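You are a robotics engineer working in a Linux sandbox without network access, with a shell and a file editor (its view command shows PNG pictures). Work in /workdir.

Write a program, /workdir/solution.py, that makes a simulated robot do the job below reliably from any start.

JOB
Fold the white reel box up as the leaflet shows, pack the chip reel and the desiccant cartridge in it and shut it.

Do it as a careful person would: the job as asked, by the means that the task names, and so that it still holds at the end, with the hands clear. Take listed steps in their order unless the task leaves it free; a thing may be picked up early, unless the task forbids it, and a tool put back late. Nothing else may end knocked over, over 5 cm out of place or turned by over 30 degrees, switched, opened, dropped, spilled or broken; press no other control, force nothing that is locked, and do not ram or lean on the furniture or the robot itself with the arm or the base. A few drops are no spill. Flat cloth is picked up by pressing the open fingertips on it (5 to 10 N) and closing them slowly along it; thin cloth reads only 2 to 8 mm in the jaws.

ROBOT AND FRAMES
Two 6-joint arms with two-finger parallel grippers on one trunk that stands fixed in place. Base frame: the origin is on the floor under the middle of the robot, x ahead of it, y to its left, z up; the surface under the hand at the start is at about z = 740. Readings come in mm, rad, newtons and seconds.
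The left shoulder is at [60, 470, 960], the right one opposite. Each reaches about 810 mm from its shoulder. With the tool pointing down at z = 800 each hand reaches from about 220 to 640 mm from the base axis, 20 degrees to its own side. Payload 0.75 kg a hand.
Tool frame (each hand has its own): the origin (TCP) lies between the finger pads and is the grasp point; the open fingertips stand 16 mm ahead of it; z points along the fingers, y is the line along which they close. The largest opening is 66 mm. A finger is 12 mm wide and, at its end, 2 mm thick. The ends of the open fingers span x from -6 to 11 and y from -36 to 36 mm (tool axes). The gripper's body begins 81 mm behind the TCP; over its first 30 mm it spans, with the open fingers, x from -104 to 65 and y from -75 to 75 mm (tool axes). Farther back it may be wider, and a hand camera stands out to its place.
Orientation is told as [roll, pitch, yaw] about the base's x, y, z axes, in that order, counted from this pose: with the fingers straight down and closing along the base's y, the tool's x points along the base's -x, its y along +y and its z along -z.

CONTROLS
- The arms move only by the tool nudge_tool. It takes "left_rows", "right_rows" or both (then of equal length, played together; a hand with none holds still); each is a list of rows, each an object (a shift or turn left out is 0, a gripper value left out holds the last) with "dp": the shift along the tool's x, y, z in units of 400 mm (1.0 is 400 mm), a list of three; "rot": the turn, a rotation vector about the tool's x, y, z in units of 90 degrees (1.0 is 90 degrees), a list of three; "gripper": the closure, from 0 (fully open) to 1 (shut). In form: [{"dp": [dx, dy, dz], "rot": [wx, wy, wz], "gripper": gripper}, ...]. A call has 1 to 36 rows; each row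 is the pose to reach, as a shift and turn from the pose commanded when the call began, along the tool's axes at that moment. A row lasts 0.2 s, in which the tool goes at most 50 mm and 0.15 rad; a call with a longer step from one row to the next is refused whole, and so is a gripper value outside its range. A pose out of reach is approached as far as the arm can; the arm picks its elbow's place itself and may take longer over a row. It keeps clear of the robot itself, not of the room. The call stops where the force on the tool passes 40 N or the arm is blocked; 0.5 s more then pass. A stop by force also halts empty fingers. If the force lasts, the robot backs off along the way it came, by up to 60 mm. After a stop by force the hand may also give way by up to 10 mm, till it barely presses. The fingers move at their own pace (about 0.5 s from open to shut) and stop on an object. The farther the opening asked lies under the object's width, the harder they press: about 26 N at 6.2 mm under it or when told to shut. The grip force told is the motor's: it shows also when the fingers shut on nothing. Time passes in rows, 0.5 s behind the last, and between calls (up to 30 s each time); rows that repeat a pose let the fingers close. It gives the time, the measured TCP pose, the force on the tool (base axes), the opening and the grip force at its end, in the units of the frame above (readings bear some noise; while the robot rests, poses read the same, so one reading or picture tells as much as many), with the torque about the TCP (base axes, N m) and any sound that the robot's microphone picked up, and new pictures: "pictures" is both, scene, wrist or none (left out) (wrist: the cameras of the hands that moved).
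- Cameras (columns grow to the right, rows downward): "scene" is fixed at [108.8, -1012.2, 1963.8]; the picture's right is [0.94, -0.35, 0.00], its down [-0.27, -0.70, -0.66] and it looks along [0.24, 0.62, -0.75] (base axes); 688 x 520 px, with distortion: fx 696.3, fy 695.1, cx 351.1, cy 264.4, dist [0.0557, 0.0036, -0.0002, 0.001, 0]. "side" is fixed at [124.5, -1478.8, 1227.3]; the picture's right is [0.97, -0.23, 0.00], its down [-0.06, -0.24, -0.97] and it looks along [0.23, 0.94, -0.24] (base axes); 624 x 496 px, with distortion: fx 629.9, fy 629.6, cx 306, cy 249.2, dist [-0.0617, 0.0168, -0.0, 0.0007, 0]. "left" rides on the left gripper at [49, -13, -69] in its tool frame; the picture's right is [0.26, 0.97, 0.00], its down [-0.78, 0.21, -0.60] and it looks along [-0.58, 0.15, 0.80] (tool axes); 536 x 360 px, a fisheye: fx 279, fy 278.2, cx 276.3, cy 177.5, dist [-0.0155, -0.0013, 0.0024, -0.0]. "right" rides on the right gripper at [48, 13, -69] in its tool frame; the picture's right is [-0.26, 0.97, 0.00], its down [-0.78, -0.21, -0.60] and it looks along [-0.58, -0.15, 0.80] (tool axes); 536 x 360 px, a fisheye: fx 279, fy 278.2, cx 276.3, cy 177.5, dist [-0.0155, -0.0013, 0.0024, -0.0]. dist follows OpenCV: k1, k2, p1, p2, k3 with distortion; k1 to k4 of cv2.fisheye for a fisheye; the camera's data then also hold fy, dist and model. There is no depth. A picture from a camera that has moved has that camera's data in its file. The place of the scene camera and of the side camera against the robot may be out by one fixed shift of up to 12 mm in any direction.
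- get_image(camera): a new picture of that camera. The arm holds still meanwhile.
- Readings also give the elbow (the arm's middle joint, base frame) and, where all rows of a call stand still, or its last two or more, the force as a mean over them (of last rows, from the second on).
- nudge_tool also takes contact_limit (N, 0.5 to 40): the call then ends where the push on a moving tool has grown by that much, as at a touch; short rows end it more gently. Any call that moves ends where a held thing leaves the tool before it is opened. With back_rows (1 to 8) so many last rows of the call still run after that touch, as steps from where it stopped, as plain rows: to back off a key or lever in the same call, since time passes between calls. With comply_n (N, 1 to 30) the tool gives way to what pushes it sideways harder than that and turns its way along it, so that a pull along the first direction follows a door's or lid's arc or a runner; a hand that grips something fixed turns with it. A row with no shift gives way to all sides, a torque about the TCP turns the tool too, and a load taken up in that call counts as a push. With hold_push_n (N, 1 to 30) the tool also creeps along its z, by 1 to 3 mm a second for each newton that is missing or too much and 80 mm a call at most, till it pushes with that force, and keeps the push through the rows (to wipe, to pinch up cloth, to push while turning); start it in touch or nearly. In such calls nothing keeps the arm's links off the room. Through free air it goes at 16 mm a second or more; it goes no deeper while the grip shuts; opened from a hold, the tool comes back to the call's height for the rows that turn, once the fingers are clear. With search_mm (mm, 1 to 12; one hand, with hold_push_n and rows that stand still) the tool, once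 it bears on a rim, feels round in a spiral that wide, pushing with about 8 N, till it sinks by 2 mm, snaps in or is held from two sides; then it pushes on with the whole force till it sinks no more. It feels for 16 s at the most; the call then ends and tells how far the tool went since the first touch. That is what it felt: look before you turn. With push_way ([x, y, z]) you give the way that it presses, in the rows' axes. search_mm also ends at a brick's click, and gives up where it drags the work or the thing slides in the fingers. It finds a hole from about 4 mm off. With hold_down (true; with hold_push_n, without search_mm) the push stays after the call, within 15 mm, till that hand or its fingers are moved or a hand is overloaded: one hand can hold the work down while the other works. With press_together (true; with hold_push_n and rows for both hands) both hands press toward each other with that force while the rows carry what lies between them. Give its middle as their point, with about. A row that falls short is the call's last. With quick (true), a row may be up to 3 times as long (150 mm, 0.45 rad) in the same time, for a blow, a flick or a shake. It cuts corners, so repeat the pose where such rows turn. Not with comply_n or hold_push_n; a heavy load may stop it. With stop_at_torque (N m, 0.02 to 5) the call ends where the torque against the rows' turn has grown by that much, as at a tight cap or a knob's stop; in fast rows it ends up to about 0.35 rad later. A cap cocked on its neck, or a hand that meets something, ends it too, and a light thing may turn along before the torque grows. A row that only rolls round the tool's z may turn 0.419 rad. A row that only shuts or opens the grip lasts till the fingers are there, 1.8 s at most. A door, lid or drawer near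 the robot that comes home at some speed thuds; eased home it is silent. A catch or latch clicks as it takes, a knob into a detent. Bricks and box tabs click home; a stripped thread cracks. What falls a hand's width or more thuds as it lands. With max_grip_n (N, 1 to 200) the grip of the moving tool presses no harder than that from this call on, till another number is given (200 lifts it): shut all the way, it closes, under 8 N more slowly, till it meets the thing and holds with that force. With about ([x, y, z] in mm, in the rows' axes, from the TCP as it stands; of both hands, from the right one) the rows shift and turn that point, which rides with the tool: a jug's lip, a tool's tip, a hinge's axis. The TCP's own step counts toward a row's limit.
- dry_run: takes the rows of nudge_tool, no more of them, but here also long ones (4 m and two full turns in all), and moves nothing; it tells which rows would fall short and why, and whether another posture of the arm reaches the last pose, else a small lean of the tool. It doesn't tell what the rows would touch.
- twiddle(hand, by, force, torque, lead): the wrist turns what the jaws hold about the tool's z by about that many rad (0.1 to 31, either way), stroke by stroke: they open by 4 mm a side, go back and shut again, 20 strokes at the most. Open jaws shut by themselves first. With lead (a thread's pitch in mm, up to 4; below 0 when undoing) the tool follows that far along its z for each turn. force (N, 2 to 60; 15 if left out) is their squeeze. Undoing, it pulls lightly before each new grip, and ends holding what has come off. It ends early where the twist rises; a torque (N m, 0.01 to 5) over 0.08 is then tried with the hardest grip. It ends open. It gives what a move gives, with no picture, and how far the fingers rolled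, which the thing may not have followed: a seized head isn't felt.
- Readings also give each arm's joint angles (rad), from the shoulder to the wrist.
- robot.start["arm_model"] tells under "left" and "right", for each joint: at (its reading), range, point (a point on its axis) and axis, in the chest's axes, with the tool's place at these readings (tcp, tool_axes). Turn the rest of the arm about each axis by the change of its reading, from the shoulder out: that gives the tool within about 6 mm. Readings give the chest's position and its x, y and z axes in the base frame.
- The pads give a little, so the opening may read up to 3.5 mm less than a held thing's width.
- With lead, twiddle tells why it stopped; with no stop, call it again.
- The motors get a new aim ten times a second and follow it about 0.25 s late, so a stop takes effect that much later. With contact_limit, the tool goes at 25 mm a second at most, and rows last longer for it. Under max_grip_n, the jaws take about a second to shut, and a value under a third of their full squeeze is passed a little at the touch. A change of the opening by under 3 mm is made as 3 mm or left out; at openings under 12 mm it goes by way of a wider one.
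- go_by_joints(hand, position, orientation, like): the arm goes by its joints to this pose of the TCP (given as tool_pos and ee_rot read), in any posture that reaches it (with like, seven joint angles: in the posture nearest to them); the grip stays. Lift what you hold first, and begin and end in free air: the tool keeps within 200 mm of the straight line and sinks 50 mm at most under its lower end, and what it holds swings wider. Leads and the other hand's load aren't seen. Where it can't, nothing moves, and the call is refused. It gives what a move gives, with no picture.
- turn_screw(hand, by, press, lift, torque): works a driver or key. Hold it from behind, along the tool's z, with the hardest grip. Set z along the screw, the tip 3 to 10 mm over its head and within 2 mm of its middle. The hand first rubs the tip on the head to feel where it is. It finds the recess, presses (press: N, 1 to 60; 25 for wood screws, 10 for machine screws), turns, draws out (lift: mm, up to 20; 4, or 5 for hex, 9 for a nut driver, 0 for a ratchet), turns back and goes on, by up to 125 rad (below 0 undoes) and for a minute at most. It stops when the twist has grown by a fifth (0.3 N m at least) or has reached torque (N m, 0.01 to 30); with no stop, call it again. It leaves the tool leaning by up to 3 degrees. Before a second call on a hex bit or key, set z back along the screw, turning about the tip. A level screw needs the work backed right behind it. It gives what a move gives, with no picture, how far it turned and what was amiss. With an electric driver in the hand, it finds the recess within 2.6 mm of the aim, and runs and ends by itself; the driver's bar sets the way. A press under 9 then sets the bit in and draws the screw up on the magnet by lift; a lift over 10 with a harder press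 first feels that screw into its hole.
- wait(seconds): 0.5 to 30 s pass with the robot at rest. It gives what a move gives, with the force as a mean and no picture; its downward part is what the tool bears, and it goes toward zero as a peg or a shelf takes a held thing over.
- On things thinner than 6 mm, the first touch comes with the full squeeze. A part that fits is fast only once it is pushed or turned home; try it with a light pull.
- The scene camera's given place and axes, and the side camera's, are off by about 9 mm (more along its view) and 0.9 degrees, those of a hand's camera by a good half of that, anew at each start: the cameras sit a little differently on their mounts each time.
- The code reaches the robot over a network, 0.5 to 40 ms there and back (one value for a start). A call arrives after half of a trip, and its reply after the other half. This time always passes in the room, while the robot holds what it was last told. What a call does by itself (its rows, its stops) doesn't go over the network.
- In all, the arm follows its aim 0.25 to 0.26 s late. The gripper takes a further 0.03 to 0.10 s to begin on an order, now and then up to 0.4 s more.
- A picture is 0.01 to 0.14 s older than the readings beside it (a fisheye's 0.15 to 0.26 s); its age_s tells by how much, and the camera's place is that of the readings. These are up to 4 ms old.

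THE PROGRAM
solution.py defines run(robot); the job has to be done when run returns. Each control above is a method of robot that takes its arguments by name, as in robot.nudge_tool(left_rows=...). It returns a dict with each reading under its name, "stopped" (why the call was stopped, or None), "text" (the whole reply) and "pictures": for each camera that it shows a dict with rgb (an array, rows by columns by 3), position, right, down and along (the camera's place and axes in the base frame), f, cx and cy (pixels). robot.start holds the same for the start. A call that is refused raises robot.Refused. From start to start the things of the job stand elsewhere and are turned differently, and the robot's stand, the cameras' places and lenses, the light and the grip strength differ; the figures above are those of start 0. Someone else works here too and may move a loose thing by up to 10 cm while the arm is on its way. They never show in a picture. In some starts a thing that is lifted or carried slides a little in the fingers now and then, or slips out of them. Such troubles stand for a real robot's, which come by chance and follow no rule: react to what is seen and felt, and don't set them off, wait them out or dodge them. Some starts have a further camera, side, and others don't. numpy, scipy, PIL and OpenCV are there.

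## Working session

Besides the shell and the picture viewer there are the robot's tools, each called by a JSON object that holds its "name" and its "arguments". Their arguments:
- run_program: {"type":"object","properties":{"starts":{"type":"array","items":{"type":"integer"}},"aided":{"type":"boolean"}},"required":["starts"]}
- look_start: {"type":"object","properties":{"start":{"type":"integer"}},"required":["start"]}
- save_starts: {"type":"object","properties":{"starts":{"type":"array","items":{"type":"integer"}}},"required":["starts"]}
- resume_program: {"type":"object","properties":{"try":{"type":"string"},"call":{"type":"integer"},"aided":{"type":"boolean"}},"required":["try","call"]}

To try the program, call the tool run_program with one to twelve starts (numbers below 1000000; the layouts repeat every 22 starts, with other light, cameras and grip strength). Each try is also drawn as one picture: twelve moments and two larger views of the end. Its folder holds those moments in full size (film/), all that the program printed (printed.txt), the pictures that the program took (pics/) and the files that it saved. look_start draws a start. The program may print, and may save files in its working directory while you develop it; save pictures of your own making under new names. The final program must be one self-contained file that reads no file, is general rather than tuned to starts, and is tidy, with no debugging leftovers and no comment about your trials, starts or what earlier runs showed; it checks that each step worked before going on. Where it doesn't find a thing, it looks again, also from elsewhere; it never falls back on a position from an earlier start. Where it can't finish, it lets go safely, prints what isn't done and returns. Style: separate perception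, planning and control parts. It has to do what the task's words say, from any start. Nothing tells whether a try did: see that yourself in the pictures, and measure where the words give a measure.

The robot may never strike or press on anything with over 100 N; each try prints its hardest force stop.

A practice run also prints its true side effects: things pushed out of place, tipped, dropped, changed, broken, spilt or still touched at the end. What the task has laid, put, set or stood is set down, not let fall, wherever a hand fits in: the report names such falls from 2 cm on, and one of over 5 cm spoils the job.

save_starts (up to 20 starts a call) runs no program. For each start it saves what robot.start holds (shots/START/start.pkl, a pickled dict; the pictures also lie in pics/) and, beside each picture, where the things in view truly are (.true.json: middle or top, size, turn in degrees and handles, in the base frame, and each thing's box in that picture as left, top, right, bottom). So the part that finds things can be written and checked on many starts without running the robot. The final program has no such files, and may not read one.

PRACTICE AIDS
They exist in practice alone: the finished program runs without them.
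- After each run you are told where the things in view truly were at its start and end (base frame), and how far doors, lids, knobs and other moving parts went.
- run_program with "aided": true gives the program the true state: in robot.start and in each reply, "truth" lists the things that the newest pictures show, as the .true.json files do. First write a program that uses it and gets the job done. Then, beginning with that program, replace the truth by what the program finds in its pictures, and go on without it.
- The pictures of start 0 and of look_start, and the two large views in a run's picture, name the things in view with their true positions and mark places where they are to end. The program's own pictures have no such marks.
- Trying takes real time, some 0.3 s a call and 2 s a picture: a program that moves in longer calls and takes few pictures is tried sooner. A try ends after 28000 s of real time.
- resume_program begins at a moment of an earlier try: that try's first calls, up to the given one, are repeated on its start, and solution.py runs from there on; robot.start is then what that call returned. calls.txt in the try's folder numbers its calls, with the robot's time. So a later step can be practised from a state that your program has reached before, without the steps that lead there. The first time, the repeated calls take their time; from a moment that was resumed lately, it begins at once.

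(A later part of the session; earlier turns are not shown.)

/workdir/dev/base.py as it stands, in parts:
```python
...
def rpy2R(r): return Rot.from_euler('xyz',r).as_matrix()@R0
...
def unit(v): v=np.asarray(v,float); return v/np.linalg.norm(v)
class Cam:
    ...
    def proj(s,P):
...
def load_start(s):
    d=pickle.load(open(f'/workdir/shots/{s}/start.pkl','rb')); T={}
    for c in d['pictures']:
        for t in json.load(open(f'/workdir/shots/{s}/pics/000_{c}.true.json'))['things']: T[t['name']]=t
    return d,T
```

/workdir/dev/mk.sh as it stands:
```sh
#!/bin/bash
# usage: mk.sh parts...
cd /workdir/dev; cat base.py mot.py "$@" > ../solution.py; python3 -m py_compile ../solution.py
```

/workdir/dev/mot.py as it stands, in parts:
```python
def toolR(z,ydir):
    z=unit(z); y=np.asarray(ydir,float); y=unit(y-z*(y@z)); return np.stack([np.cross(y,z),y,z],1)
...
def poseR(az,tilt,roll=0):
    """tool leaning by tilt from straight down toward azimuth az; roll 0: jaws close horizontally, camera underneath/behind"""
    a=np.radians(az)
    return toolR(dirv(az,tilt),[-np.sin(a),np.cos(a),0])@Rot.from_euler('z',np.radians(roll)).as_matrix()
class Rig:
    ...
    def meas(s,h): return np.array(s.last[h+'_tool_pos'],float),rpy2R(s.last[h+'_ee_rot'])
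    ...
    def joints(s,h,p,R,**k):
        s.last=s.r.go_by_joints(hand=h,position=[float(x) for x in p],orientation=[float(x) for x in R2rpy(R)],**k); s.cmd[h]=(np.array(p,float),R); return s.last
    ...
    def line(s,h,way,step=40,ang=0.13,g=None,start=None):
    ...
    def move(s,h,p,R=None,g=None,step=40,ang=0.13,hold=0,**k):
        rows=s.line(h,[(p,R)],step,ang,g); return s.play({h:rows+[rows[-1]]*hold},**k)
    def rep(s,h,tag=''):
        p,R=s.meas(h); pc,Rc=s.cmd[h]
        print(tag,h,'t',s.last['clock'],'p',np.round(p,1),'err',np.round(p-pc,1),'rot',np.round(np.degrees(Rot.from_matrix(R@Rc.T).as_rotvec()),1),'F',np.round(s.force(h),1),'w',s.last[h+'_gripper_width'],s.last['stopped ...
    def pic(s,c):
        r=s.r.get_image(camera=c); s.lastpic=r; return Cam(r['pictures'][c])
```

```bash
cd /workdir/dev; cat > sheet.py <<'E'
import sys,glob,cv2,numpy as np
# usage: sheet.py out cols scale files...
out,cols,sc=sys.argv[1],int(sys.argv[2]),float(sys.argv[3]); fs=sys.argv[4:]
ims=[cv2.imread(f) for f in fs]; H=max(i.shape[0] for i in ims); W=max(i.shape[1] for i in ims)
W2,H2=int(W*sc),int(H*sc); rows=(len(ims)+cols-1)//cols
S=np.zeros((rows*H2,cols*W2,3),np.uint8)
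for k,(f,i) in enumerate(zip(fs,ims)):
    i=cv2.resize(i,None,fx=sc,fy=sc,interpolation=cv2.INTER_CUBIC if sc>1 else cv2.INTER_AREA)[:H2,:W2].copy(); cv2.putText(i,f.split('/')[-1][:-4],(4,16),0,0.55,(0,0,255),2)
    S[(k//cols)*H2:(k//cols)*H2+i.shape[0],(k%cols)*W2:(k%cols)*W2+i.shape[1]]=i
cv2.imwrite('/workdir/v/'+out+'.png',S)
E
cd ../runs/003_start0/pics; python3 ../../../dev/sheet.py a 3 1.1 002_left.png 004_right.png 006_right.png 009_right.png 012_left.png 016_right.png 022_right.png 027_right.png 030_right.png
python3 - <<'E'
import cv2,numpy as np
ims=[cv2.imread(f'/workdir/runs/003_start0/pics/{n}.png') for n in ['018_scene','019_side','028_side','031_side']]
cr=[ims[0][100:380,150:430],ims[1][120:400,130:410],ims[2][120:400,130:410],ims[3][120:400,130:410]]
cv2.imwrite('/workdir/v/b.png',cv2.resize(np.vstack([np.hstack(cr[:2]),np.hstack(cr[2:])]),None,fx=2,fy=2,interpolation=cv2.INTER_CUBIC))
E
```

```text
(no output)
```

View /workdir/v/a.png

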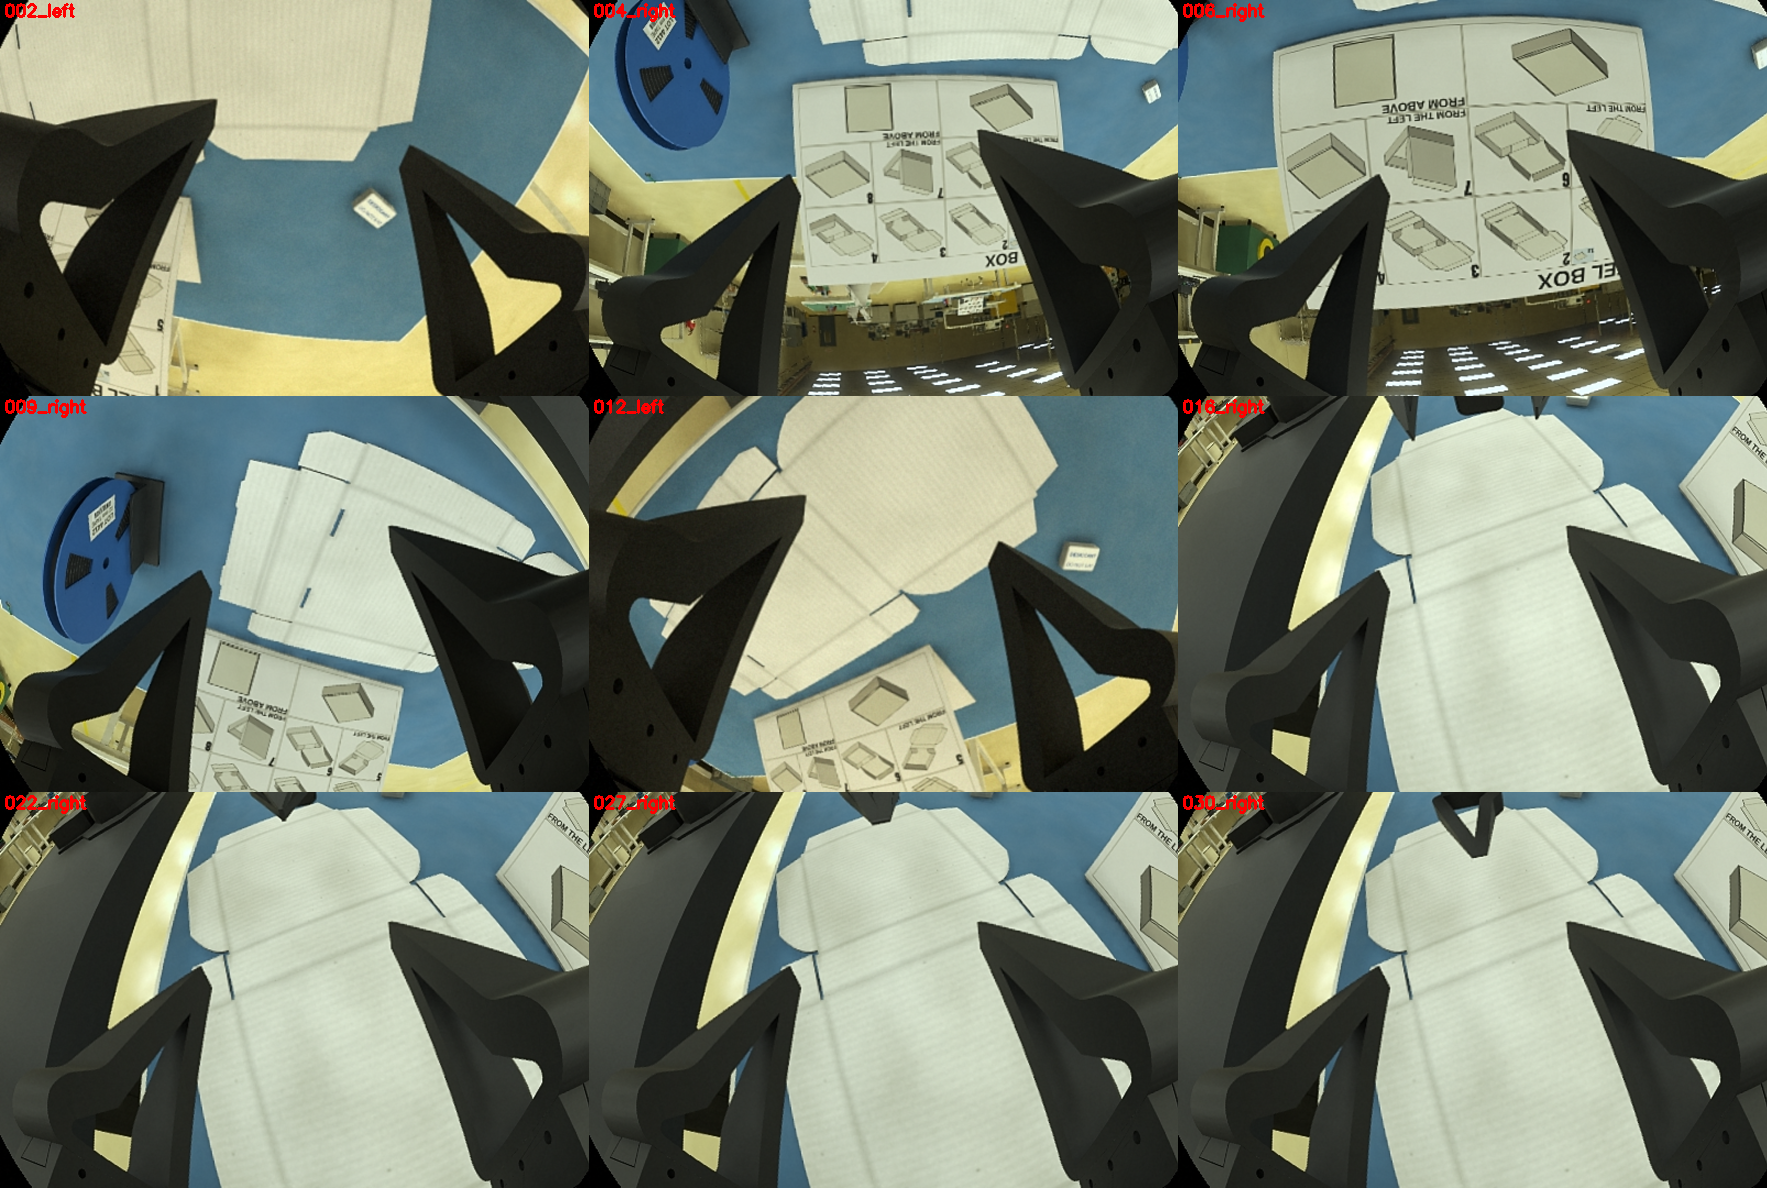

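View /workdir/v/b.png

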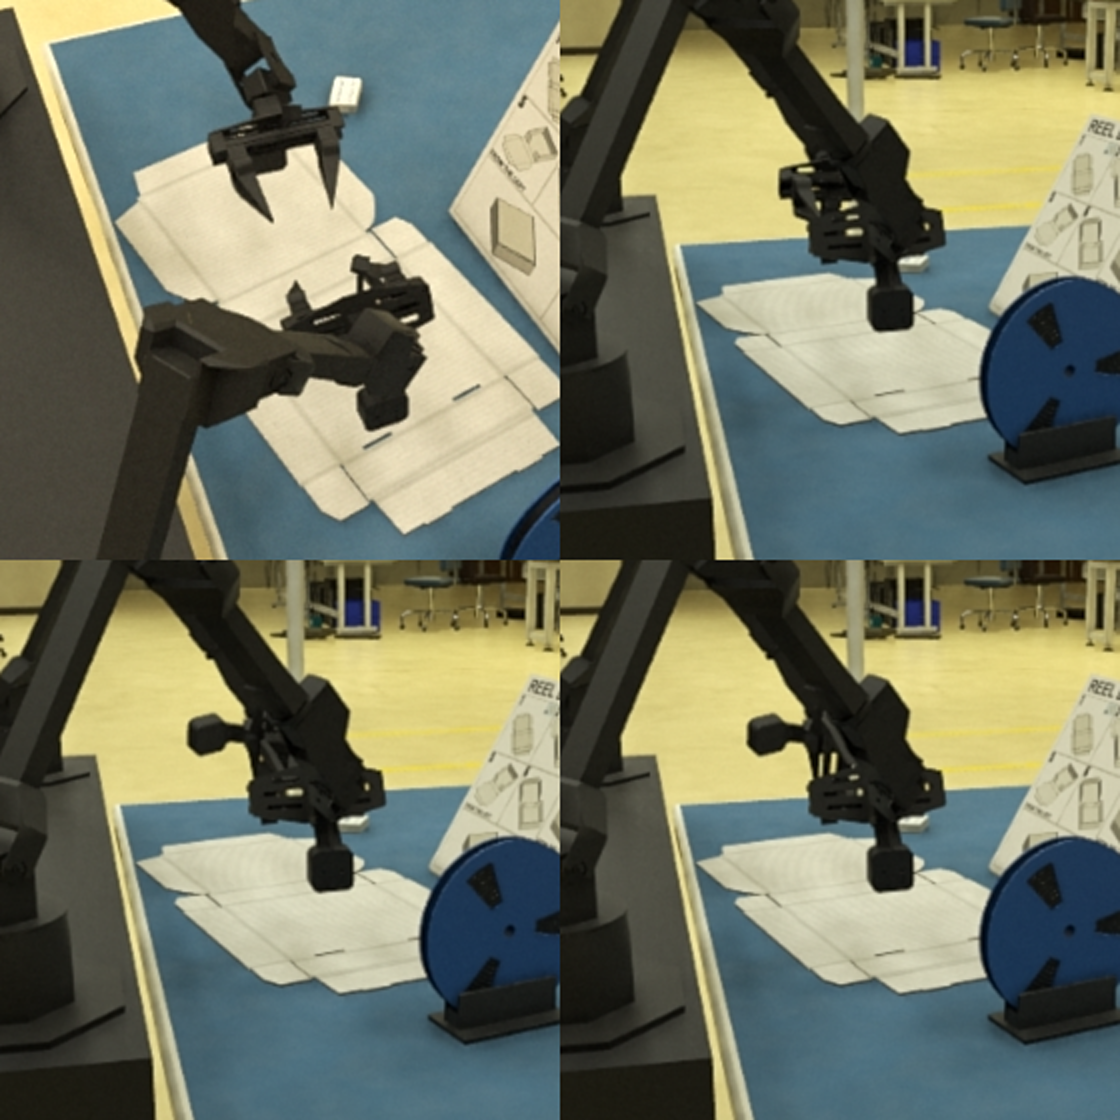

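```bash
cd /workdir/dev; cat > geo1.py <<'E'
from base import *
import collections
acc=collections.defaultdict(list)
for s in range(22):
    d,T=load_start(s)
    # refine yaw from pivots
    c=np.array(T['white reel box']['centre']); y=np.radians(T['white reel box']['yaw'])
    far=T.get('white reel box lid flap') or T.get('white reel box lid')
    dv=np.array(far['centre'])-c; y=np.arctan2(dv[1],dv[0])-np.pi/2
    Rb=Rot.from_euler('z',y).as_matrix()
    for n,t in T.items():
        if 'pivot' in t:
            acc[n].append(np.r_[Rb.T@(np.array(t['pivot'])-c),Rb.T@(np.array(t['centre'])-c),Rb.T@(np.array(t.get('handles',[c])[0])-c)])
for n,v in acc.items(): print(n[15:].ljust(18),len(v),np.round(np.mean(v,0),1)[[0,1,3,4,6,7]])
ims=[]
for s in [6,13,9,2,15]:
    d,T=load_start(s); cam=Cam(d['pictures']['scene'])
    c=np.array(T['white reel box']['centre']); y=np.radians(T['white reel box']['yaw']); Rb=Rot.from_euler('z',y).as_matrix()
    us=np.arange(200,-200,-.5); vs=np.arange(460,-260,-.5)
    P=np.stack(np.broadcast_arrays(us[:,None],vs[None,:],2.),-1)@Rb.T+c
    uv=cam.proj(P).astype(np.float32); ims.append(cv2.remap(cam.rgb,uv[...,0],uv[...,1],cv2.INTER_CUBIC))
    np.save(f'/tmp/rect{s}.npy',ims[-1])
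im=ims[2].copy()
for u in range(-200,200,50): cv2.putText(im,str(u),(0,(200-u)*2+4),0,.4,(255,255,0),1); cv2.line(im,(30,(200-u)*2),(50,(200-u)*2),(255,255,0),1)
for v in range(-250,460,50): cv2.putText(im,str(v),((460-v)*2-10,12),0,.4,(255,255,0),1); cv2.line(im,((460-v)*2,15),((460-v)*2,35),(255,255,0),1)
cv2.imwrite('../v/a.png',im[...,::-1])
E
python3 geo1.py
```

```text
back wall          22 [ 1.000e-01  1.116e+02 -0.000e+00  1.372e+02  0.000e+00  0.000e+00]
left back ear      22 [-132.7  108.2 -132.1  136.9 -121.8  158.7]
lid                22 [ -0.  162.5   0.  269.2   0.    0. ]
left lid wing      22 [-102.   269.3 -122.3  272.9 -137.   284.4]
right back ear     20 [132.8 108.2 132.  136.8 127.7 158.7]
right lid wing     20 [101.9 269.3 122.4 272.6 137.  284.4]
left side          20 [-1.064e+02  1.000e-01 -1.322e+02 -1.000e-01  0.000e+00  0.000e+00]
lid flap           19 [ 1.000e-01  3.756e+02  0.000e+00  3.968e+02 -0.000e+00  4.105e+02]
right side         15 [ 1.065e+02  1.000e-01  1.323e+02 -1.000e-01  0.000e+00  0.000e+00]
front wall         17 [-1.000e-01 -1.116e+02 -1.000e-01 -1.372e+02  0.000e+00  0.000e+00]
left front ear     13 [-132.8 -108.2 -132.  -137.4 -121.9 -160.2]
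inner wall         8 [-2.000e-01 -1.692e+02  0.000e+00 -1.944e+02 -0.000e+00 -2.115e+02]
wall top           13 [  -0.  -162.7   -0.  -166.2    0.     0. ]
right front ear    5 [ 132.9 -108.1  131.9 -137.5  127.7 -160.1]
```

View /workdir/v/a.png

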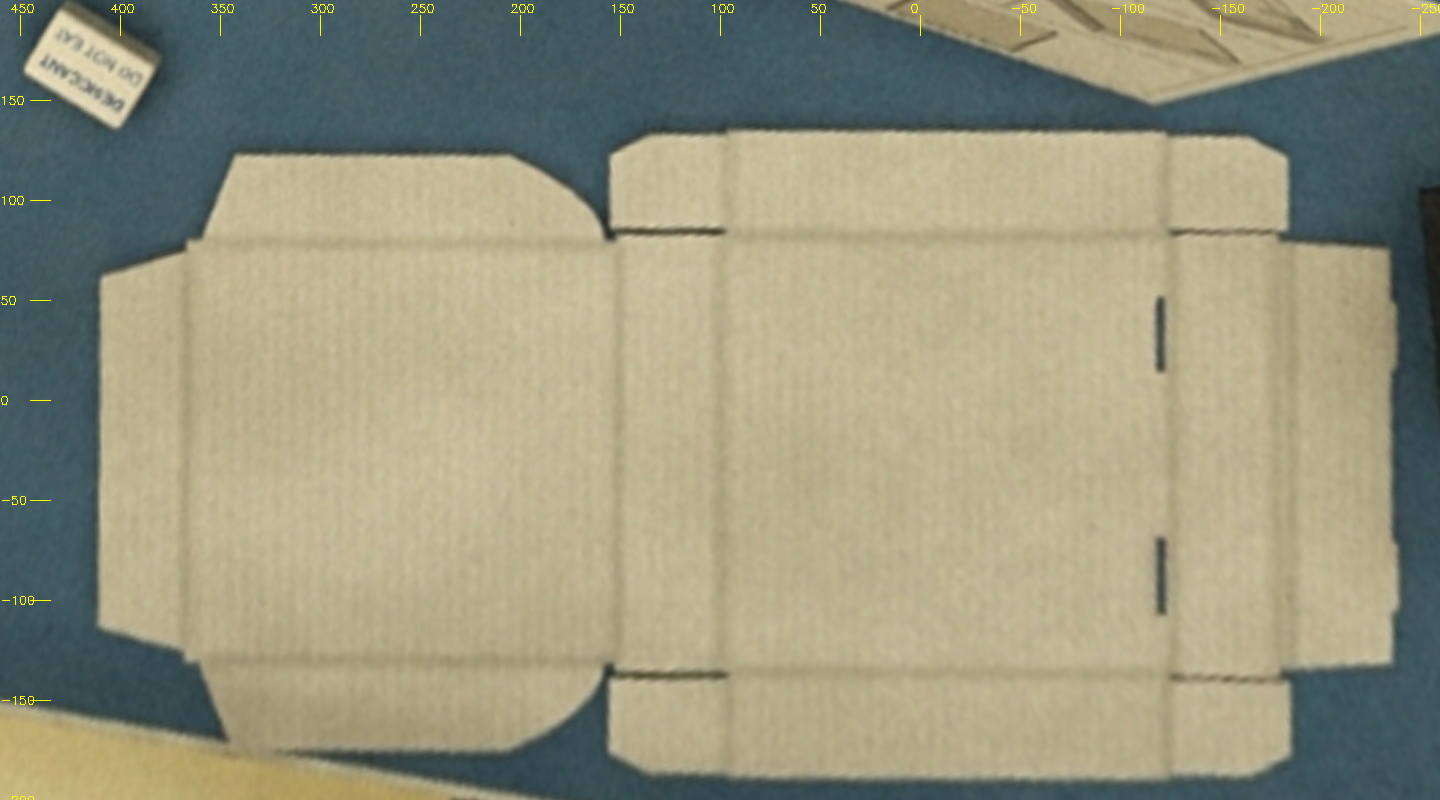

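```bash
cd /workdir/dev; cat >> mot.py <<'E'
class Truth:
    def __init__(s,g): s.g=g; s.T={}; s.up()
    def up(s,r=None):
        s.new=set()
        for t in (r or s.g.last).get('truth',[]): n=t['name'].replace('white reel box','').strip(); s.T[n]=t; s.new.add(n)
    def frame(s):
        s.up(); b=s.T['']; c=np.array(b['centre']); c[2]=740; y=np.radians(b['yaw'])
        if 'lid' in s.new:
            d=np.array(s.T['back wall']['pivot'])-c if abs(s.T['back wall']['now'])>2 else np.array(s.T['lid']['pivot'])-c
            y2=np.arctan2(d[1],d[0])-np.pi/2
            if abs((y2-y+np.pi)%(2*np.pi)-np.pi)<0.012: y=y2
        s.c=c; s.yaw=np.degrees(y); s.R=Rot.from_euler('z',y).as_matrix(); return s
    def W(s,u,v,z=0): return s.c+s.R@np.array([u,v,z],float)
    def B(s,p): return s.R.T@(np.asarray(p)-s.c)
    def say(s,*names):
        s.up(); b=s.T['']
        return 'box %s y%s t%s '%(b['centre'],b['yaw'],b['tilt'])+' '.join('%s=%s'%(n,s.T[n]['now'] if n in s.new else '?') for n in names)
E
cat > e2.py <<'E'
def run(robot):
    g=Rig(robot); T=Truth(g).frame()
    RL=poseR(-50,25)
    tipL=np.array([2.5,0,16.])
    g.joints('left',T.W(0,70,60)-RL@tipL,RL)
    g.move('left',T.W(0,70,20)-RL@tipL,g=1,hold=3); g.rep('left')
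    for z in (14,10,6,2,-2,-6,-10):
        g.move('left',T.W(0,70,z)-RL@tipL,hold=1); g.rep('left','z%d tip %s'%(z,np.round(T.B(g.meas('left')[0]+g.meas('left')[1]@tipL),1)))
    # right: open, jaws close along u, leaning 10 deg inward, 15 along v
    z=unit(T.R@np.array([-0.15,0.35,-1])); RR=toolR(z,T.R@np.array([-1,0,0]))
    tipR=np.array([2.5,-33,16.])
    def tip(): p,R=g.meas('right'); return np.round(T.B(p+R@tipR),1)
    g.joints('right',[400,-330,1050],RR)
    g.joints('right',T.W(172,-70,150)-RR@tipR,RR)
    g.move('right',T.W(172,-70,25)-RR@tipR,hold=1); g.pic('right'); g.pic('scene')
    for z in (16,12,8,5,2,0):
        g.move('right',T.W(172,-70,z)-RR@tipR,hold=1); g.rep('right','z%d tip %s'%(z,tip()))
    g.pic('right'); g.pic('scene')
    for u in (168,164,160,156,152,148):
        g.move('right',T.W(u,-70,3)-RR@tipR,hold=1); g.rep('right','u%d tip %s '%(u,tip())+T.say('right side'))
    g.pic('right'); g.pic('scene')
    for a in (10,20,30,45,60,75,90):
        r=42; a_=np.radians(a)
        g.move('right',T.W(106.5+r*np.cos(a_),-70,3+min(40,50*np.sin(a_)))-RR@tipR,hold=1,step=4); g.rep('right','a%d tip %s '%(a,tip())+T.say('right side','right front ear'))
    g.pic('right'); g.pic('scene')
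    g.move('right',T.W(150,-70,60)-RR@tipR,hold=1,step=10); print(T.say('right side'))
    for i in range(3): g.last=robot.wait(seconds=5); print(T.say('right side'))
E
./mk.sh e2.py
```

```text
(no output)
```

{"name": "run_program", "arguments": {"starts": [0], "aided": true}}

```text
start 0: the program crashed; ended at 11 s after 11 calls; force stops 0; side effects: ship box is still touched; picture: runs/004_start0/film.png
truly, at the start (base frame, mm): white reel box middle [437.0, -51.0, 741.0], turned 13.0 degrees; chip reel middle [527.0, -387.0, 835.0], turned 13.0 degrees; white reel box inside top [436.0, -50.0, 743.0], turned 13.0 degrees; desiccant cartridge middle [558.0, 379.0, 748.0], turned 62.0 degrees; white reel box back wall middle [406.0, 82.0, 741.0], turned to -0.0 degrees (shut 90.0, open 0.0); white reel box left back ear middle [277.0, 52.0, 741.0], turned to 0.0 degrees (shut 90.0, open 0.0); white reel box lid middle [376.0, 211.0, 741.0], turned to 0.0 degrees (shut 90.0, open 0.0); white reel box left lid wing middle [256.0, 187.0, 741.0], turned to 0.0 degrees (shut 90.0, open 0.0); white reel box right back ear middle [535.0, 112.0, 741.0], turned to 0.0 degrees (shut 90.0, open 0.0); white reel box right lid wing middle [494.0, 242.0, 741.0], turned to 0.0 degrees (shut 90.0, open 0.0); white reel box left side middle [308.0, -81.0, 741.0], turned to 0.0 degrees (shut 90.0, open 0.0); white reel box lid flap middle [347.0, 335.0, 741.0], turned to 0.0 degrees (shut 90.0, open 0.0); white reel box right side middle [566.0, -22.0, 741.0], turned to 0.0 degrees (shut 90.0, open 0.0); white reel box front wall middle [468.0, -185.0, 741.0], turned to -0.0 degrees (shut 90.0, open 0.0); white reel box left front ear middle [339.0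, -215.0, 741.0], turned to 0.0 degrees (shut 90.0, open 0.0)
truly, at the end (base frame, mm): white reel box middle [437.0, -52.0, 741.0], turned 13.0 degrees; chip reel middle [527.0, -387.0, 835.0], turned 13.0 degrees; white reel box inside top [437.0, -50.0, 743.0], turned 13.0 degrees; desiccant cartridge middle [558.0, 379.0, 748.0], turned 62.0 degrees; white reel box back wall middle [406.0, 82.0, 741.0], turned to 0.0 degrees (shut 90.0, open 0.0); white reel box left back ear middle [278.0, 51.0, 742.0], turned to 0.0 degrees (shut 90.0, open 0.0); white reel box right back ear middle [535.0, 111.0, 742.0], turned to 0.0 degrees (shut 90.0, open 0.0); white reel box left side middle [309.0, -82.0, 742.0], turned to 0.0 degrees (shut 90.0, open 0.0); white reel box right side middle [566.0, -22.0, 742.0], turned to 0.0 degrees (shut 90.0, open 0.0); white reel box lid middle [377.0, 210.0, 741.0], turned to -0.0 degrees (shut 90.0, open 0.0); white reel box front wall middle [468.0, -186.0, 742.0], turned to -0.0 degrees (shut 90.0, open 0.0); white reel box left lid wing middle [257.0, 186.0, 741.0], turned to 0.0 degrees (shut 90.0, open 0.0); white reel box right lid wing middle [495.0, 241.0, 741.0], turned to 0.0 degrees (shut 90.0, open 0.0); white reel box wall top middle [475.0, -214.0, 742.0], turned to -0.0 degrees (shut 90.0, open 0.0); white reel box left front ear middle [340.0, -216.0, 742.0], turned to 0.0 degrees (shut 90.0, open 0.0); white reel box right front ear middle [597.0, -156.0, 742.0], turned to -0.0 degrees (shut 90.0, open 0.0)
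truly, parts that move: white reel box back wall turns from 90 (shut) to 0 (open) degrees: -0 at the start, -0 to -0 on the way, 0 at the end; white reel box left back ear turns from 90 (shut) to 0 (open) degrees: 0 at the start, 0 to 0 on the way, 0 at the end; white reel box lid turns from 90 (shut) to 0 (open) degrees: 0 at the start, 0 to 0 on the way, -0 at the end; white reel box left lid wing turns from 90 (shut) to 0 (open) degrees: 0 at the start, 0 to 0 on the way, 0 at the end; white reel box right back ear turns from 90 (shut) to 0 (open) degrees: 0 at the start, 0 to 0 on the way, 0 at the end; white reel box right lid wing turns from 90 (shut) to 0 (open) degrees: 0 at the start, 0 to 0 on the way, 0 at the end; white reel box left side turns from 90 (shut) to 0 (open) degrees: 0 at the start, 0 to 0 on the way, 0 at the end; white reel box lid flap turns from 90 (shut) to 0 (open) degrees: 0 at the start, 0 to 0 on the way, 0 at the end
 left t 3.1 p [416.9  22.3 771.2] err [-1.2  1.7 -4.4] rot [ 0.6  0.7 -0.1] F [ 1.2 -2.8  2.7] w 0.0 
z14 tip [-1.1 72.4  8.6] left t 4.1 p [416.7  22.5 764.2] err [-1.4  1.9 -5.4] rot [ 0.6  0.7 -0.1] F [ 1.4 -1.3  3.6] w 0.0 
z10 tip [-1.1 71.6  7.7] left t 5.0 p [416.9  21.8 763.3] err [-1.2  1.2 -2.3] rot [ 0.4  0.6 -0.1] F [-2.2  1.8  7.4] w 0.0 
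z6 tip [-0.4 70.4  7.5] left t 5.9 p [417.8  20.9 763.1] err [-0.3  0.3  1.5] rot [ 0.   0.3 -0.2] F [-1.3  2.5 10.6] w 0.0 
z2 tip [ 0.2 69.5  7.2] left t 6.8 p [418.5  20.2 762.8] err [ 0.4 -0.4  5.2] rot [-0.1  0.1 -0.1] F [-3.7  5.4 15.3] w 0.0 
z-2 tip [ 0.5 68.9  7.2] left t 7.7 p [418.9  19.7 762.7] err [ 0.8 -0.9  9.1] rot [-0.3  0.  -0.1] F [-6.1  7.6 21.4] w 0.0 
z-6 tip [ 1.1 68.   7.3] left t 8.6 p [419.6  19.1 762.8] err [ 1.5 -1.5 13.2] rot [-0.6 -0.2 -0.1] F [-10.3  12.1  23.8] w 0.0 
z-10 tip [ 1.9 66.   7.5] left t 9.6 p [420.7  17.4 763. ] err [ 2.6 -3.2 17.4] rot [-1.  -0.7 -0.2] F [-10.   12.8  27.2] w 0.0 
Traceback (most recent call last):
  File "solution.py", line 131, in run
    g.joints('right',T.W(172,-70,150)-RR@tipR,RR)
    ~~~~~~~~^^^^^^^^^^^^^^^^^^^^^^^^^^^^^^^^^^^^^
  File "solution.py", line 64, in joints
    s.last=s.r.go_by_joints(hand=h,position=[float(x) for x in p],orientation=[float(x) for x in R2rpy(R)],**k); s.cmd[h]=(np.array(p,float),R); return s.last
           ~~~~~~~~~~~~~~~~^^^^^^^^^^^^^^^^^^^^^^^^^^^^^^^^^^^^^^^^^^^^^^^^^^^^^^^^^^^^^^^^^^^^^^^^^^^^^^^^^^^^
Refused: it found no way there; nothing moved
```

```bash
cd /workdir/dev; cat >> base.py <<'E'
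SH={'left':np.array([60.,470,960]),'right':np.array([60.,-470,960])}
L1,L2,L3,OFF=305.94,300.,199.75,0.19740
def ik(h,p,R):
    """joint angles (waist azimuth, shoulder, elbow, forearm roll, wrist pitch, wrist roll) and margin (rad) to the limits"""
    w=np.asarray(p)-L3*R[:,2]-SH[h]; az=np.arctan2(w[1],w[0]); r=np.hypot(w[0],w[1]); d=np.hypot(r,w[2])
    c=(d*d-L1*L1-L2*L2)/(2*L1*L2)
    if c>1: return None,-(d-L1-L2)/300-0.001
    e=np.arccos(max(c,-1)); a1=np.arctan2(r,w[2])-np.arctan2(L2*np.sin(e),L1+L2*np.cos(e))
    q2=a1-OFF; q4=e+OFF
    F=Rot.from_euler('ZY',[az,q2+q4]).as_matrix()
    M=F.T@R   # = Rz(a) Ry(b) Rz(c)
    a,b,c=np.arctan2(M[1,2],M[0,2]),np.arccos(np.clip(M[2,2],-1,1)),np.arctan2(M[2,1],-M[2,0])
    q=np.array([az,q2,q4,a,b,c])
    return q,min(1.2217-q2,e,3.054-abs(a),2.199-b,3.054-abs(c))
E
cat > t.py <<'E'
from base import *
for h,p,r,j in [('left',[384.0,230.3,993.3],[0.007,0.016,0.007],[0.635,0.175,0.0,1.571,0.003,1.414,0.641]),('right',[420.4,-199.6,1037.4],[-0.016,-0.492,0.356],[0.726,0.021,0.0,1.702,-0.225,0.974,0.457])]:
    print(np.round(ik(h,p,rpy2R(r))[0],3),j)
exec(open('mot.py').read())
for tilt in (-15,0,10,20,30,45,60,70):
    for z in (742,790,850,950):
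        best=0
        for r in range(300,830,2):
            R=poseR(0,tilt); q,m=ik('left',SH['left']+[r,0,z-960]-R@[0,0,16],R)
            if m>0: best=r
        print(tilt,z,best,end=' | ')
    print()
E
python3 t.py; python3 -c "import mujoco" ; python3 -c "import matplotlib; print('mpl')"; python3 -c "import numba"; which gcc g++
```

```text
[-0.635  0.174  1.571 -0.004  1.413 -0.641] [0.635, 0.175, 0.0, 1.571, 0.003, 1.414, 0.641]
[ 0.726  0.019  1.704 -0.227  0.973  0.46 ] [0.726, 0.021, 0.0, 1.702, -0.225, 0.974, 0.457]
-15 742 540 | -15 790 546 | -15 850 542 | -15 950 516 | 
0 742 598 | 0 790 602 | 0 850 596 | 0 950 568 | 
10 742 634 | 10 790 638 | 10 850 634 | 10 950 608 | 
20 742 668 | 20 790 674 | 20 850 672 | 20 950 648 | 
30 742 700 | 30 790 708 | 30 850 708 | 30 950 686 | 
45 742 732 | 45 790 748 | 45 850 754 | 45 950 740 | 
60 742 0 | 60 790 768 | 60 850 784 | 60 950 784 | 
70 742 0 | 70 790 0 | 70 850 792 | 70 950 804 | Traceback (most recent call last):
  File "<string>", line 1, in <module>
    import matplotlib; print('mpl')
    ^^^^^^^^^^^^^^^^^
ModuleNotFoundError: No module named 'matplotlib'
Traceback (most recent call last):
  File "<string>", line 1, in <module>
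    import numba
ModuleNotFoundError: No module named 'numba'
which: no gcc in (/usr/local/sbin:/usr/local/bin:/usr/sbin:/usr/bin:/sbin:/bin)
which: no g++ in (/usr/local/sbin:/usr/local/bin:/usr/sbin:/usr/bin:/sbin:/bin)
```

```bash
cd /workdir/dev; python3 -c "import mujoco; print(mujoco.__version__)"; python3 -m pip list 2>/dev/null | head -40
python3 - <<'E'
s=open('e2.py').read()
s=s.replace("for z in (14,10,6,2,-2,-6,-10):","for z in (10,-2):").replace("np.array([-0.15,0.35,-1])","np.array([0.1,0.45,-1])").replace("-70,","-90,")
open('e2.py','w').write(s)
E
./mk.sh e2.py
```

```text
3.10.0
```

{"name": "run_program", "arguments": {"starts": [0], "aided": true}}

```text
start 0: the program crashed; ended at 7 s after 6 calls; force stops 0; side effects: ship box is still touched; picture: runs/005_start0/film.png
truly, at the start (base frame, mm): white reel box middle [437.0, -51.0, 741.0], turned 13.0 degrees; chip reel middle [527.0, -387.0, 835.0], turned 13.0 degrees; white reel box inside top [436.0, -50.0, 743.0], turned 13.0 degrees; desiccant cartridge middle [558.0, 379.0, 748.0], turned 62.0 degrees; white reel box back wall middle [406.0, 82.0, 741.0], turned to -0.0 degrees (shut 90.0, open 0.0); white reel box left back ear middle [277.0, 52.0, 741.0], turned to 0.0 degrees (shut 90.0, open 0.0); white reel box lid middle [376.0, 211.0, 741.0], turned to 0.0 degrees (shut 90.0, open 0.0); white reel box left lid wing middle [256.0, 187.0, 741.0], turned to 0.0 degrees (shut 90.0, open 0.0); white reel box right back ear middle [535.0, 112.0, 741.0], turned to 0.0 degrees (shut 90.0, open 0.0); white reel box right lid wing middle [494.0, 242.0, 741.0], turned to 0.0 degrees (shut 90.0, open 0.0); white reel box left side middle [308.0, -81.0,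 741.0], turned to 0.0 degrees (shut 90.0, open 0.0); white reel box lid flap middle [347.0, 335.0, 741.0], turned to 0.0 degrees (shut 90.0, open 0.0); white reel box right side middle [566.0, -22.0, 741.0], turned to 0.0 degrees (shut 90.0, open 0.0); white reel box front wall middle [468.0, -185.0, 741.0], turned to -0.0 degrees (shut 90.0, open 0.0); white reel box left front ear middle [339.0, -215.0, 741.0], turned to 0.0 degrees (shut 90.0, open 0.0)
truly, at the end (base frame, mm): white reel box middle [437.0, -52.0, 741.0], turned 13.0 degrees; chip reel middle [527.0, -387.0, 835.0], turned 13.0 degrees; white reel box inside top [437.0, -50.0, 743.0], turned 13.0 degrees; desiccant cartridge middle [558.0, 379.0, 748.0], turned 62.0 degrees; white reel box back wall middle [406.0, 82.0, 741.0], turned to 0.0 degrees (shut 90.0, open 0.0); white reel box left back ear middle [278.0, 52.0, 742.0], turned to 0.0 degrees (shut 90.0, open 0.0); white reel box right back ear middle [535.0, 111.0, 742.0], turned to 0.0 degrees (shut 90.0, open 0.0); white reel box left side middle [308.0, -82.0, 742.0], turned to 0.0 degrees (shut 90.0, open 0.0); white reel box right side middle [566.0, -22.0, 742.0], turned to 0.0 degrees (shut 90.0, open 0.0); white reel box lid middle [376.0, 211.0, 742.0], turned to -0.0 degrees (shut 90.0, open 0.0); white reel box front wall middle [468.0, -185.0, 742.0], turned to 0.0 degrees (shut 90.0, open 0.0); white reel box left lid wing middle [256.0, 186.0, 742.0], turned to 0.0 degrees (shut 90.0, open 0.0); white reel box right lid wing middle [495.0, 242.0, 742.0], turned to 0.0 degrees (shut 90.0, open 0.0); white reel box wall top middle [475.0, -214.0, 742.0], turned to 0.0 degrees (shut 90.0, open 0.0); white reel box left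 front ear middle [340.0, -216.0, 742.0], turned to 0.0 degrees (shut 90.0, open 0.0); white reel box right front ear middle [597.0, -156.0, 742.0], turned to 0.0 degrees (shut 90.0, open 0.0)
truly, parts that move: white reel box back wall turns from 90 (shut) to 0 (open) degrees: -0 at the start, -0 to -0 on the way, 0 at the end; white reel box left back ear turns from 90 (shut) to 0 (open) degrees: 0 at the start, 0 to 0 on the way, 0 at the end; white reel box lid turns from 90 (shut) to 0 (open) degrees: 0 at the start, 0 to 0 on the way, -0 at the end; white reel box left lid wing turns from 90 (shut) to 0 (open) degrees: 0 at the start, 0 to 0 on the way, 0 at the end; white reel box right back ear turns from 90 (shut) to 0 (open) degrees: 0 at the start, 0 to 0 on the way, 0 at the end; white reel box right lid wing turns from 90 (shut) to 0 (open) degrees: 0 at the start, 0 to 0 on the way, 0 at the end; white reel box left side turns from 90 (shut) to 0 (open) degrees: 0 at the start, 0 to 0 on the way, 0 at the end; white reel box lid flap turns from 90 (shut) to 0 (open) degrees: 0 at the start, 0 to 0 on the way, 0 at the end
 left t 3.1 p [416.9  22.3 771.2] err [-1.2  1.7 -4.4] rot [ 0.6  0.7 -0.1] F [ 1.2 -2.8  2.7] w 0.0 
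z10 tip [-0.7 71.7  7.5] left t 4.1 p [417.2  22.  763.1] err [-0.9  1.4 -2.5] rot [ 0.4  0.6 -0.1] F [-0.7  1.9  7.6] w 0.0 
z-2 tip [ 0.7 68.7  7.4] left t 5.0 p [419.1  19.6 762.9] err [ 1.  -1.   9.3] rot [-0.4 -0.  -0.2] F [-8.3  8.1 21.2] w 0.0 
Traceback (most recent call last):
  File "solution.py", line 145, in run
    g.joints('right',T.W(172,-90,150)-RR@tipR,RR)
    ~~~~~~~~^^^^^^^^^^^^^^^^^^^^^^^^^^^^^^^^^^^^^
  File "solution.py", line 78, in joints
    s.last=s.r.go_by_joints(hand=h,position=[float(x) for x in p],orientation=[float(x) for x in R2rpy(R)],**k); s.cmd[h]=(np.array(p,float),R); return s.last
           ~~~~~~~~~~~~~~~~^^^^^^^^^^^^^^^^^^^^^^^^^^^^^^^^^^^^^^^^^^^^^^^^^^^^^^^^^^^^^^^^^^^^^^^^^^^^^^^^^^^^
Refused: it found no way there; nothing moved
```

```bash
cd /workdir/dev; python3 - <<'E'
s=open('e2.py').read()
s=s.replace("np.array([0.1,0.45,-1])","np.array([-0.1,0.2,-1])").replace("[400,-330,1050]","[400,-230,1050]").replace("-90,150","-90,100")
open('e2.py','w').write(s)
E
./mk.sh e2.py
```

```text
(no output)
```

{"name": "run_program", "arguments": {"starts": [4], "aided": true}}

```text
start 4: the program ran to its end; ended at 48 s after 38 calls; force stops 0; side effects: ship box is still touched; picture: runs/006_start4/film.png
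truly, at the start (base frame, mm): white reel box middle [366.0, -94.0, 741.0], turned -5.0 degrees; chip reel middle [580.0, -347.0, 835.0], turned 1.0 degrees; white reel box inside top [367.0, -92.0, 743.0], turned -5.0 degrees; desiccant cartridge middle [557.0, 426.0, 748.0], turned -124.0 degrees; white reel box lid middle [390.0, 174.0, 741.0], turned to 0.0 degrees (shut 90.0, open 0.0); white reel box back wall middle [378.0, 43.0, 741.0], turned to -0.0 degrees (shut 90.0, open 0.0); white reel box right lid wing middle [512.0, 167.0, 741.0], turned to 0.0 degrees (shut 90.0, open 0.0); white reel box left lid wing middle [268.0, 188.0, 741.0], turned to 0.0 degrees (shut 90.0, open 0.0); white reel box lid flap middle [401.0, 301.0, 741.0], turned to 0.0 degrees (shut 90.0, open 0.0); white reel box right back ear middle [510.0, 31.0, 741.0], turned to 0.0 degrees (shut 90.0, open 0.0); white reel box left back ear middle [247.0, 54.0, 741.0], turned to 0.0 degrees (shut 90.0, open 0.0); white reel box right side middle [498.0, -105.0, 741.0], turned to 0.0 degrees (shut 90.0, open 0.0); white reel box left side middle [235.0, -83.0, 741.0], turned to 0.0 degrees (shut 90.0, open 0.0); box leaflet middle [707.0, 17.0, 873.0], turned -90.0 degrees; white reel box front wall middle [355.0, -231.0, 741.0], turned to -0.0 degrees (shut 90.0, open 0.0)
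truly, at the end (base frame, mm): white reel box middle [362.0, -98.0, 741.0], turned -7.0 degrees; chip reel middle [580.0, -347.0, 835.0], turned 1.0 degrees; white reel box inside top [363.0, -96.0, 743.0], turned -7.0 degrees; desiccant cartridge middle [557.0, 426.0, 748.0], turned -124.0 degrees; white reel box back wall middle [379.0, 38.0, 741.0], turned to 0.0 degrees (shut 90.0, open 0.0); white reel box right front ear middle [477.0, -250.0, 742.0], turned to 0.0 degrees (shut 90.0, open 0.0); white reel box right side middle [494.0, -114.0, 742.0], turned to 0.8 degrees (shut 90.0, open 0.0); white reel box left back ear middle [248.0, 54.0, 742.0], turned to 0.0 degrees (shut 90.0, open 0.0); white reel box right back ear middle [510.0, 22.0, 742.0], turned to 0.1 degrees (shut 90.0, open 0.0); white reel box left side middle [231.0, -81.0, 742.0], turned to 0.0 degrees (shut 90.0, open 0.0); white reel box front wall middle [346.0, -234.0, 741.0], turned to -0.0 degrees (shut 90.0, open 0.0); white reel box wall top middle [342.0, -263.0, 741.0], turned to 0.0 degrees (shut 90.0, open 0.0); white reel box inner wall middle [339.0, -291.0, 741.0], turned to -0.0 degrees (shut 90.0, open 0.0); reel holder middle [579.0, -347.0, 761.0], turned -89.0 degrees; white reel box lid middle [396.0, 169.0, 741.0], turned to -0.0 degrees (shut 90.0, open 0.0); white reel box left lid wing middle [275.0, 188.0, 742.0], turned to 0.0 degrees (shut 90.0, open 0.0)
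truly, parts that move: white reel box lid turns from 90 (shut) to 0 (open) degrees: 0 at the start, 0 to 0 on the way, -0 at the end; white reel box back wall turns from 90 (shut) to 0 (open) degrees: -0 at the start, -0 to -0 on the way, 0 at the end; white reel box right lid wing turns from 90 (shut) to 0 (open) degrees: 0 at the start, 0 to 0 on the way, 0 at the end; white reel box left lid wing turns from 90 (shut) to 0 (open) degrees: 0 at the start, 0 to 0 on the way, 0 at the end; white reel box lid flap turns from 90 (shut) to 0 (open) degrees: 0 at the start, 0 to 0 on the way, 0 at the end; white reel box right back ear turns from 90 (shut) to 0 (open) degrees: 0 at the start, 0 to 0.1 on the way, 0.1 at the end; white reel box left back ear turns from 90 (shut) to 0 (open) degrees: 0 at the start, 0 to 0 on the way, 0 at the end; white reel box right side turns from 90 (shut) to 0 (open) degrees: 0 at the start, 0 to 2.9 on the way, 0.8 at the end
99.5  759.2] err [ 6.1 -3.1 -3.1] rot [-0.1 -0.5  0.2] F [14.9  6.   4. ] w 66.1 
u160 tip [167.6 -93.7   0.3] box [367.0, -95.0, 741.0] y-5.0 t0 right side=0.0 right t 17.9 p [ 493.4 -200.4  759.2] err [ 7.  -4.4 -3.1] rot [-0.1 -0.6  0.1] F [14.4  6.   2.6] w 66.1 
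u156 tip [ 1.649e+02 -9.490e+01  1.000e-01] box [367.0, -95.0, 741.0] y-5.0 t0 right side=0.0 right t 18.8 p [ 490.6 -201.3  759. ] err [ 8.2 -5.6 -3.3] rot [-0.1 -0.6  0. ] F [14.6  5.1  2.8] w 66.1 
u152 tip [161.8 -95.9   0.3] box [367.0, -95.0, 741.0] y-5.0 t0 right side=0.0 right t 19.7 p [ 487.5 -202.   759.3] err [ 9.1 -6.6 -3. ] rot [-0.1 -0.5 -0.1] F [14.6  4.9  2.9] w 66.1 
u148 tip [158.4 -96.8   0.3] box [367.0, -95.0, 741.0] y-5.0 t0 right side=0.0 right t 20.6 p [ 484.  -202.5  759.2] err [ 9.6 -7.5 -3.1] rot [-0.1 -0.7 -0.3] F [14.4  4.2  3.7] w 66.1 
a10 tip [155.3 -98.9   0.3] box [366.0, -96.0, 741.0] y-6.0 t0 right side=0.0 right front ear=0.0 right t 22.0 p [ 481.  -203.9  759.5] err [  6.7  -8.9 -11.4] rot [-0.4 -0.  -0.8] F [14.7  3.2 -4.1] w 66.1 
a20 tip [ 151.5 -102.8    3. ] box [364.0, -97.0, 741.0] y-6.0 t0 right side=2.9 right front ear=0.0 right t 23.3 p [ 477.1 -207.1  762.7] err [  4.7 -12.3 -16.7] rot [-0.9  0.8 -1.2] F [14.4  3.7 -7.3] w 66.1 
a30 tip [137.5 -93.    9.4] box [362.0, -98.0, 741.0] y-7.0 t0 right side=0.8 right front ear=0.0 right t 24.7 p [ 464.2 -196.8  769.4] err [ -5.1  -2.2 -17.9] rot [-1.2  1.5  0.3] F [ 9.3  6.  -6.2] w 66.1 
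a45 tip [132.6 -94.7  19.6] box [362.0, -98.0, 741.0] y-7.0 t0 right side=0.8 right front ear=0.0 right t 26.2 p [ 459.2 -197.9  779.7] err [ -3.5  -3.9 -17.9] rot [-1.1  1.6 -0.1] F [10.3  4.8 -5.9] w 66.1 
a60 tip [122.7 -94.7  25.4] box [362.0, -98.0, 741.0] y-7.0 t0 right side=0.8 right front ear=0.0 right t 27.5 p [ 449.4 -197.1  785.6] err [ -4.6  -3.9 -16.7] rot [-1.2  1.8  0. ] F [11.   6.2 -4.3] w 66.1 
a75 tip [113.  -95.9  25.2] box [362.0, -98.0, 741.0] y-7.0 t0 right side=0.8 right front ear=0.0 right t 28.8 p [ 439.7 -197.5  785.4] err [ -4.2  -5.1 -16.9] rot [-1.4  1.8  0.2] F [ 9.9  5.6 -5.3] w 66.1 
a90 tip [101.9 -95.1  25.8] box [362.0, -98.0, 741.0] y-7.0 t0 right side=0.8 right front ear=0.0 right t 30.1 p [ 428.6 -195.7  786. ] err [ -4.5  -4.3 -16.3] rot [-1.4  1.7  0.1] F [10.1  4.4 -4.6] w 66.1 
box [362.0, -98.0, 741.0] y-7.0 t0 right side=0.8
box [362.0, -98.0, 741.0] y-7.0 t0 right side=0.8
box [362.0, -98.0, 741.0] y-7.0 t0 right side=0.8
box [362.0, -98.0, 741.0] y-7.0 t0 right side=0.8
```

```bash
cd /workdir/runs/006_start4; head -12 printed.txt; cd pics; python3 ../../../dev/sheet.py a 2 1.3 $(ls *_right.png | tail -4)
```

```text
 left t 3.0 p [368.2 -17.7 770.4] err [-0.9  3.1 -5.2] rot [0.8 0.4 0.2] F [ 0.7 -1.8  4.1] w 0.0 
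z10 tip [-1.4 73.6  5.1] left t 3.9 p [368.1 -17.3 760.7] err [-1.   3.5 -4.9] rot [0.8 0.4 0.2] F [ 0.7 -1.4  3.1] w 0.0 
z-2 tip [-0.3 72.1  3.4] left t 4.8 p [369.  -18.8 759. ] err [-0.1  2.   5.4] rot [ 0.4 -0.   0. ] F [-6.6 10.9 19.3] w 0.0 
z16 tip [171.  -92.4  12. ] right t 10.5 p [ 497.3 -199.1  771.6] err [-1.  -2.  -3.7] rot [-0.5  0.6 -0.2] F [1.  1.1 3.1] w 66.1 
z12 tip [170.8 -92.6   7.8] right t 11.4 p [ 497.1 -199.3  767.4] err [-1.2 -2.2 -3.9] rot [-0.5  0.6 -0.2] F [ 0.5 -0.3  3.7] w 66.1 
z8 tip [170.8 -92.4   3.7] right t 12.3 p [ 497.1 -199.1  763.3] err [-1.2 -2.  -4. ] rot [-0.5  0.6 -0.2] F [-0.4  0.4  3.1] w 66.1 
z5 tip [170.8 -92.7   0.8] right t 13.2 p [ 497.1 -199.4  760.4] err [-1.2 -2.3 -3.9] rot [-0.5  0.6 -0.2] F [-0.3  0.1  3.2] w 66.1 
z2 tip [ 1.708e+02 -9.260e+01  1.000e-01] right t 14.1 p [ 497.1 -199.3  759.6] err [-1.2 -2.2 -1.7] rot [-0.6  0.5 -0.1] F [-2.9 -1.7  6.4] w 65.8 
z0 tip [171.  -92.5   0. ] right t 15.1 p [ 497.3 -199.2  759.5] err [-1.  -2.1  0.2] rot [-0.6  0.5 -0.2] F [-1.8 -2.1  9.3] w 65.5 
u168 tip [170.7 -92.5  -0. ] box [367.0, -95.0, 741.0] y-5.0 t0 right side=0.0 right t 16.1 p [ 496.9 -199.3  759.3] err [ 2.5 -2.6 -3. ] rot [-0.3  0.1 -0.1] F [9.7 3.8 7.5] w 65.8 
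u164 tip [170.5 -92.5   0.2] box [367.0, -95.0, 741.0] y-5.0 t0 right side=0.0 right t 17.0 p [ 496.5 -199.5  759.2] err [ 6.1 -3.1 -3.1] rot [-0.1 -0.5  0.2] F [14.9  6.   4. ] w 66.1 
u160 tip [167.6 -93.7   0.3] box [367.0, -95.0, 741.0] y-5.0 t0 right side=0.0 right t 17.9 p [ 493.4 -200.4  759.2] err [ 7.  -4.4 -3.1] rot [-0.1 -0.6  0.1] F [14.4  6.   2.6] w 66.1 
```

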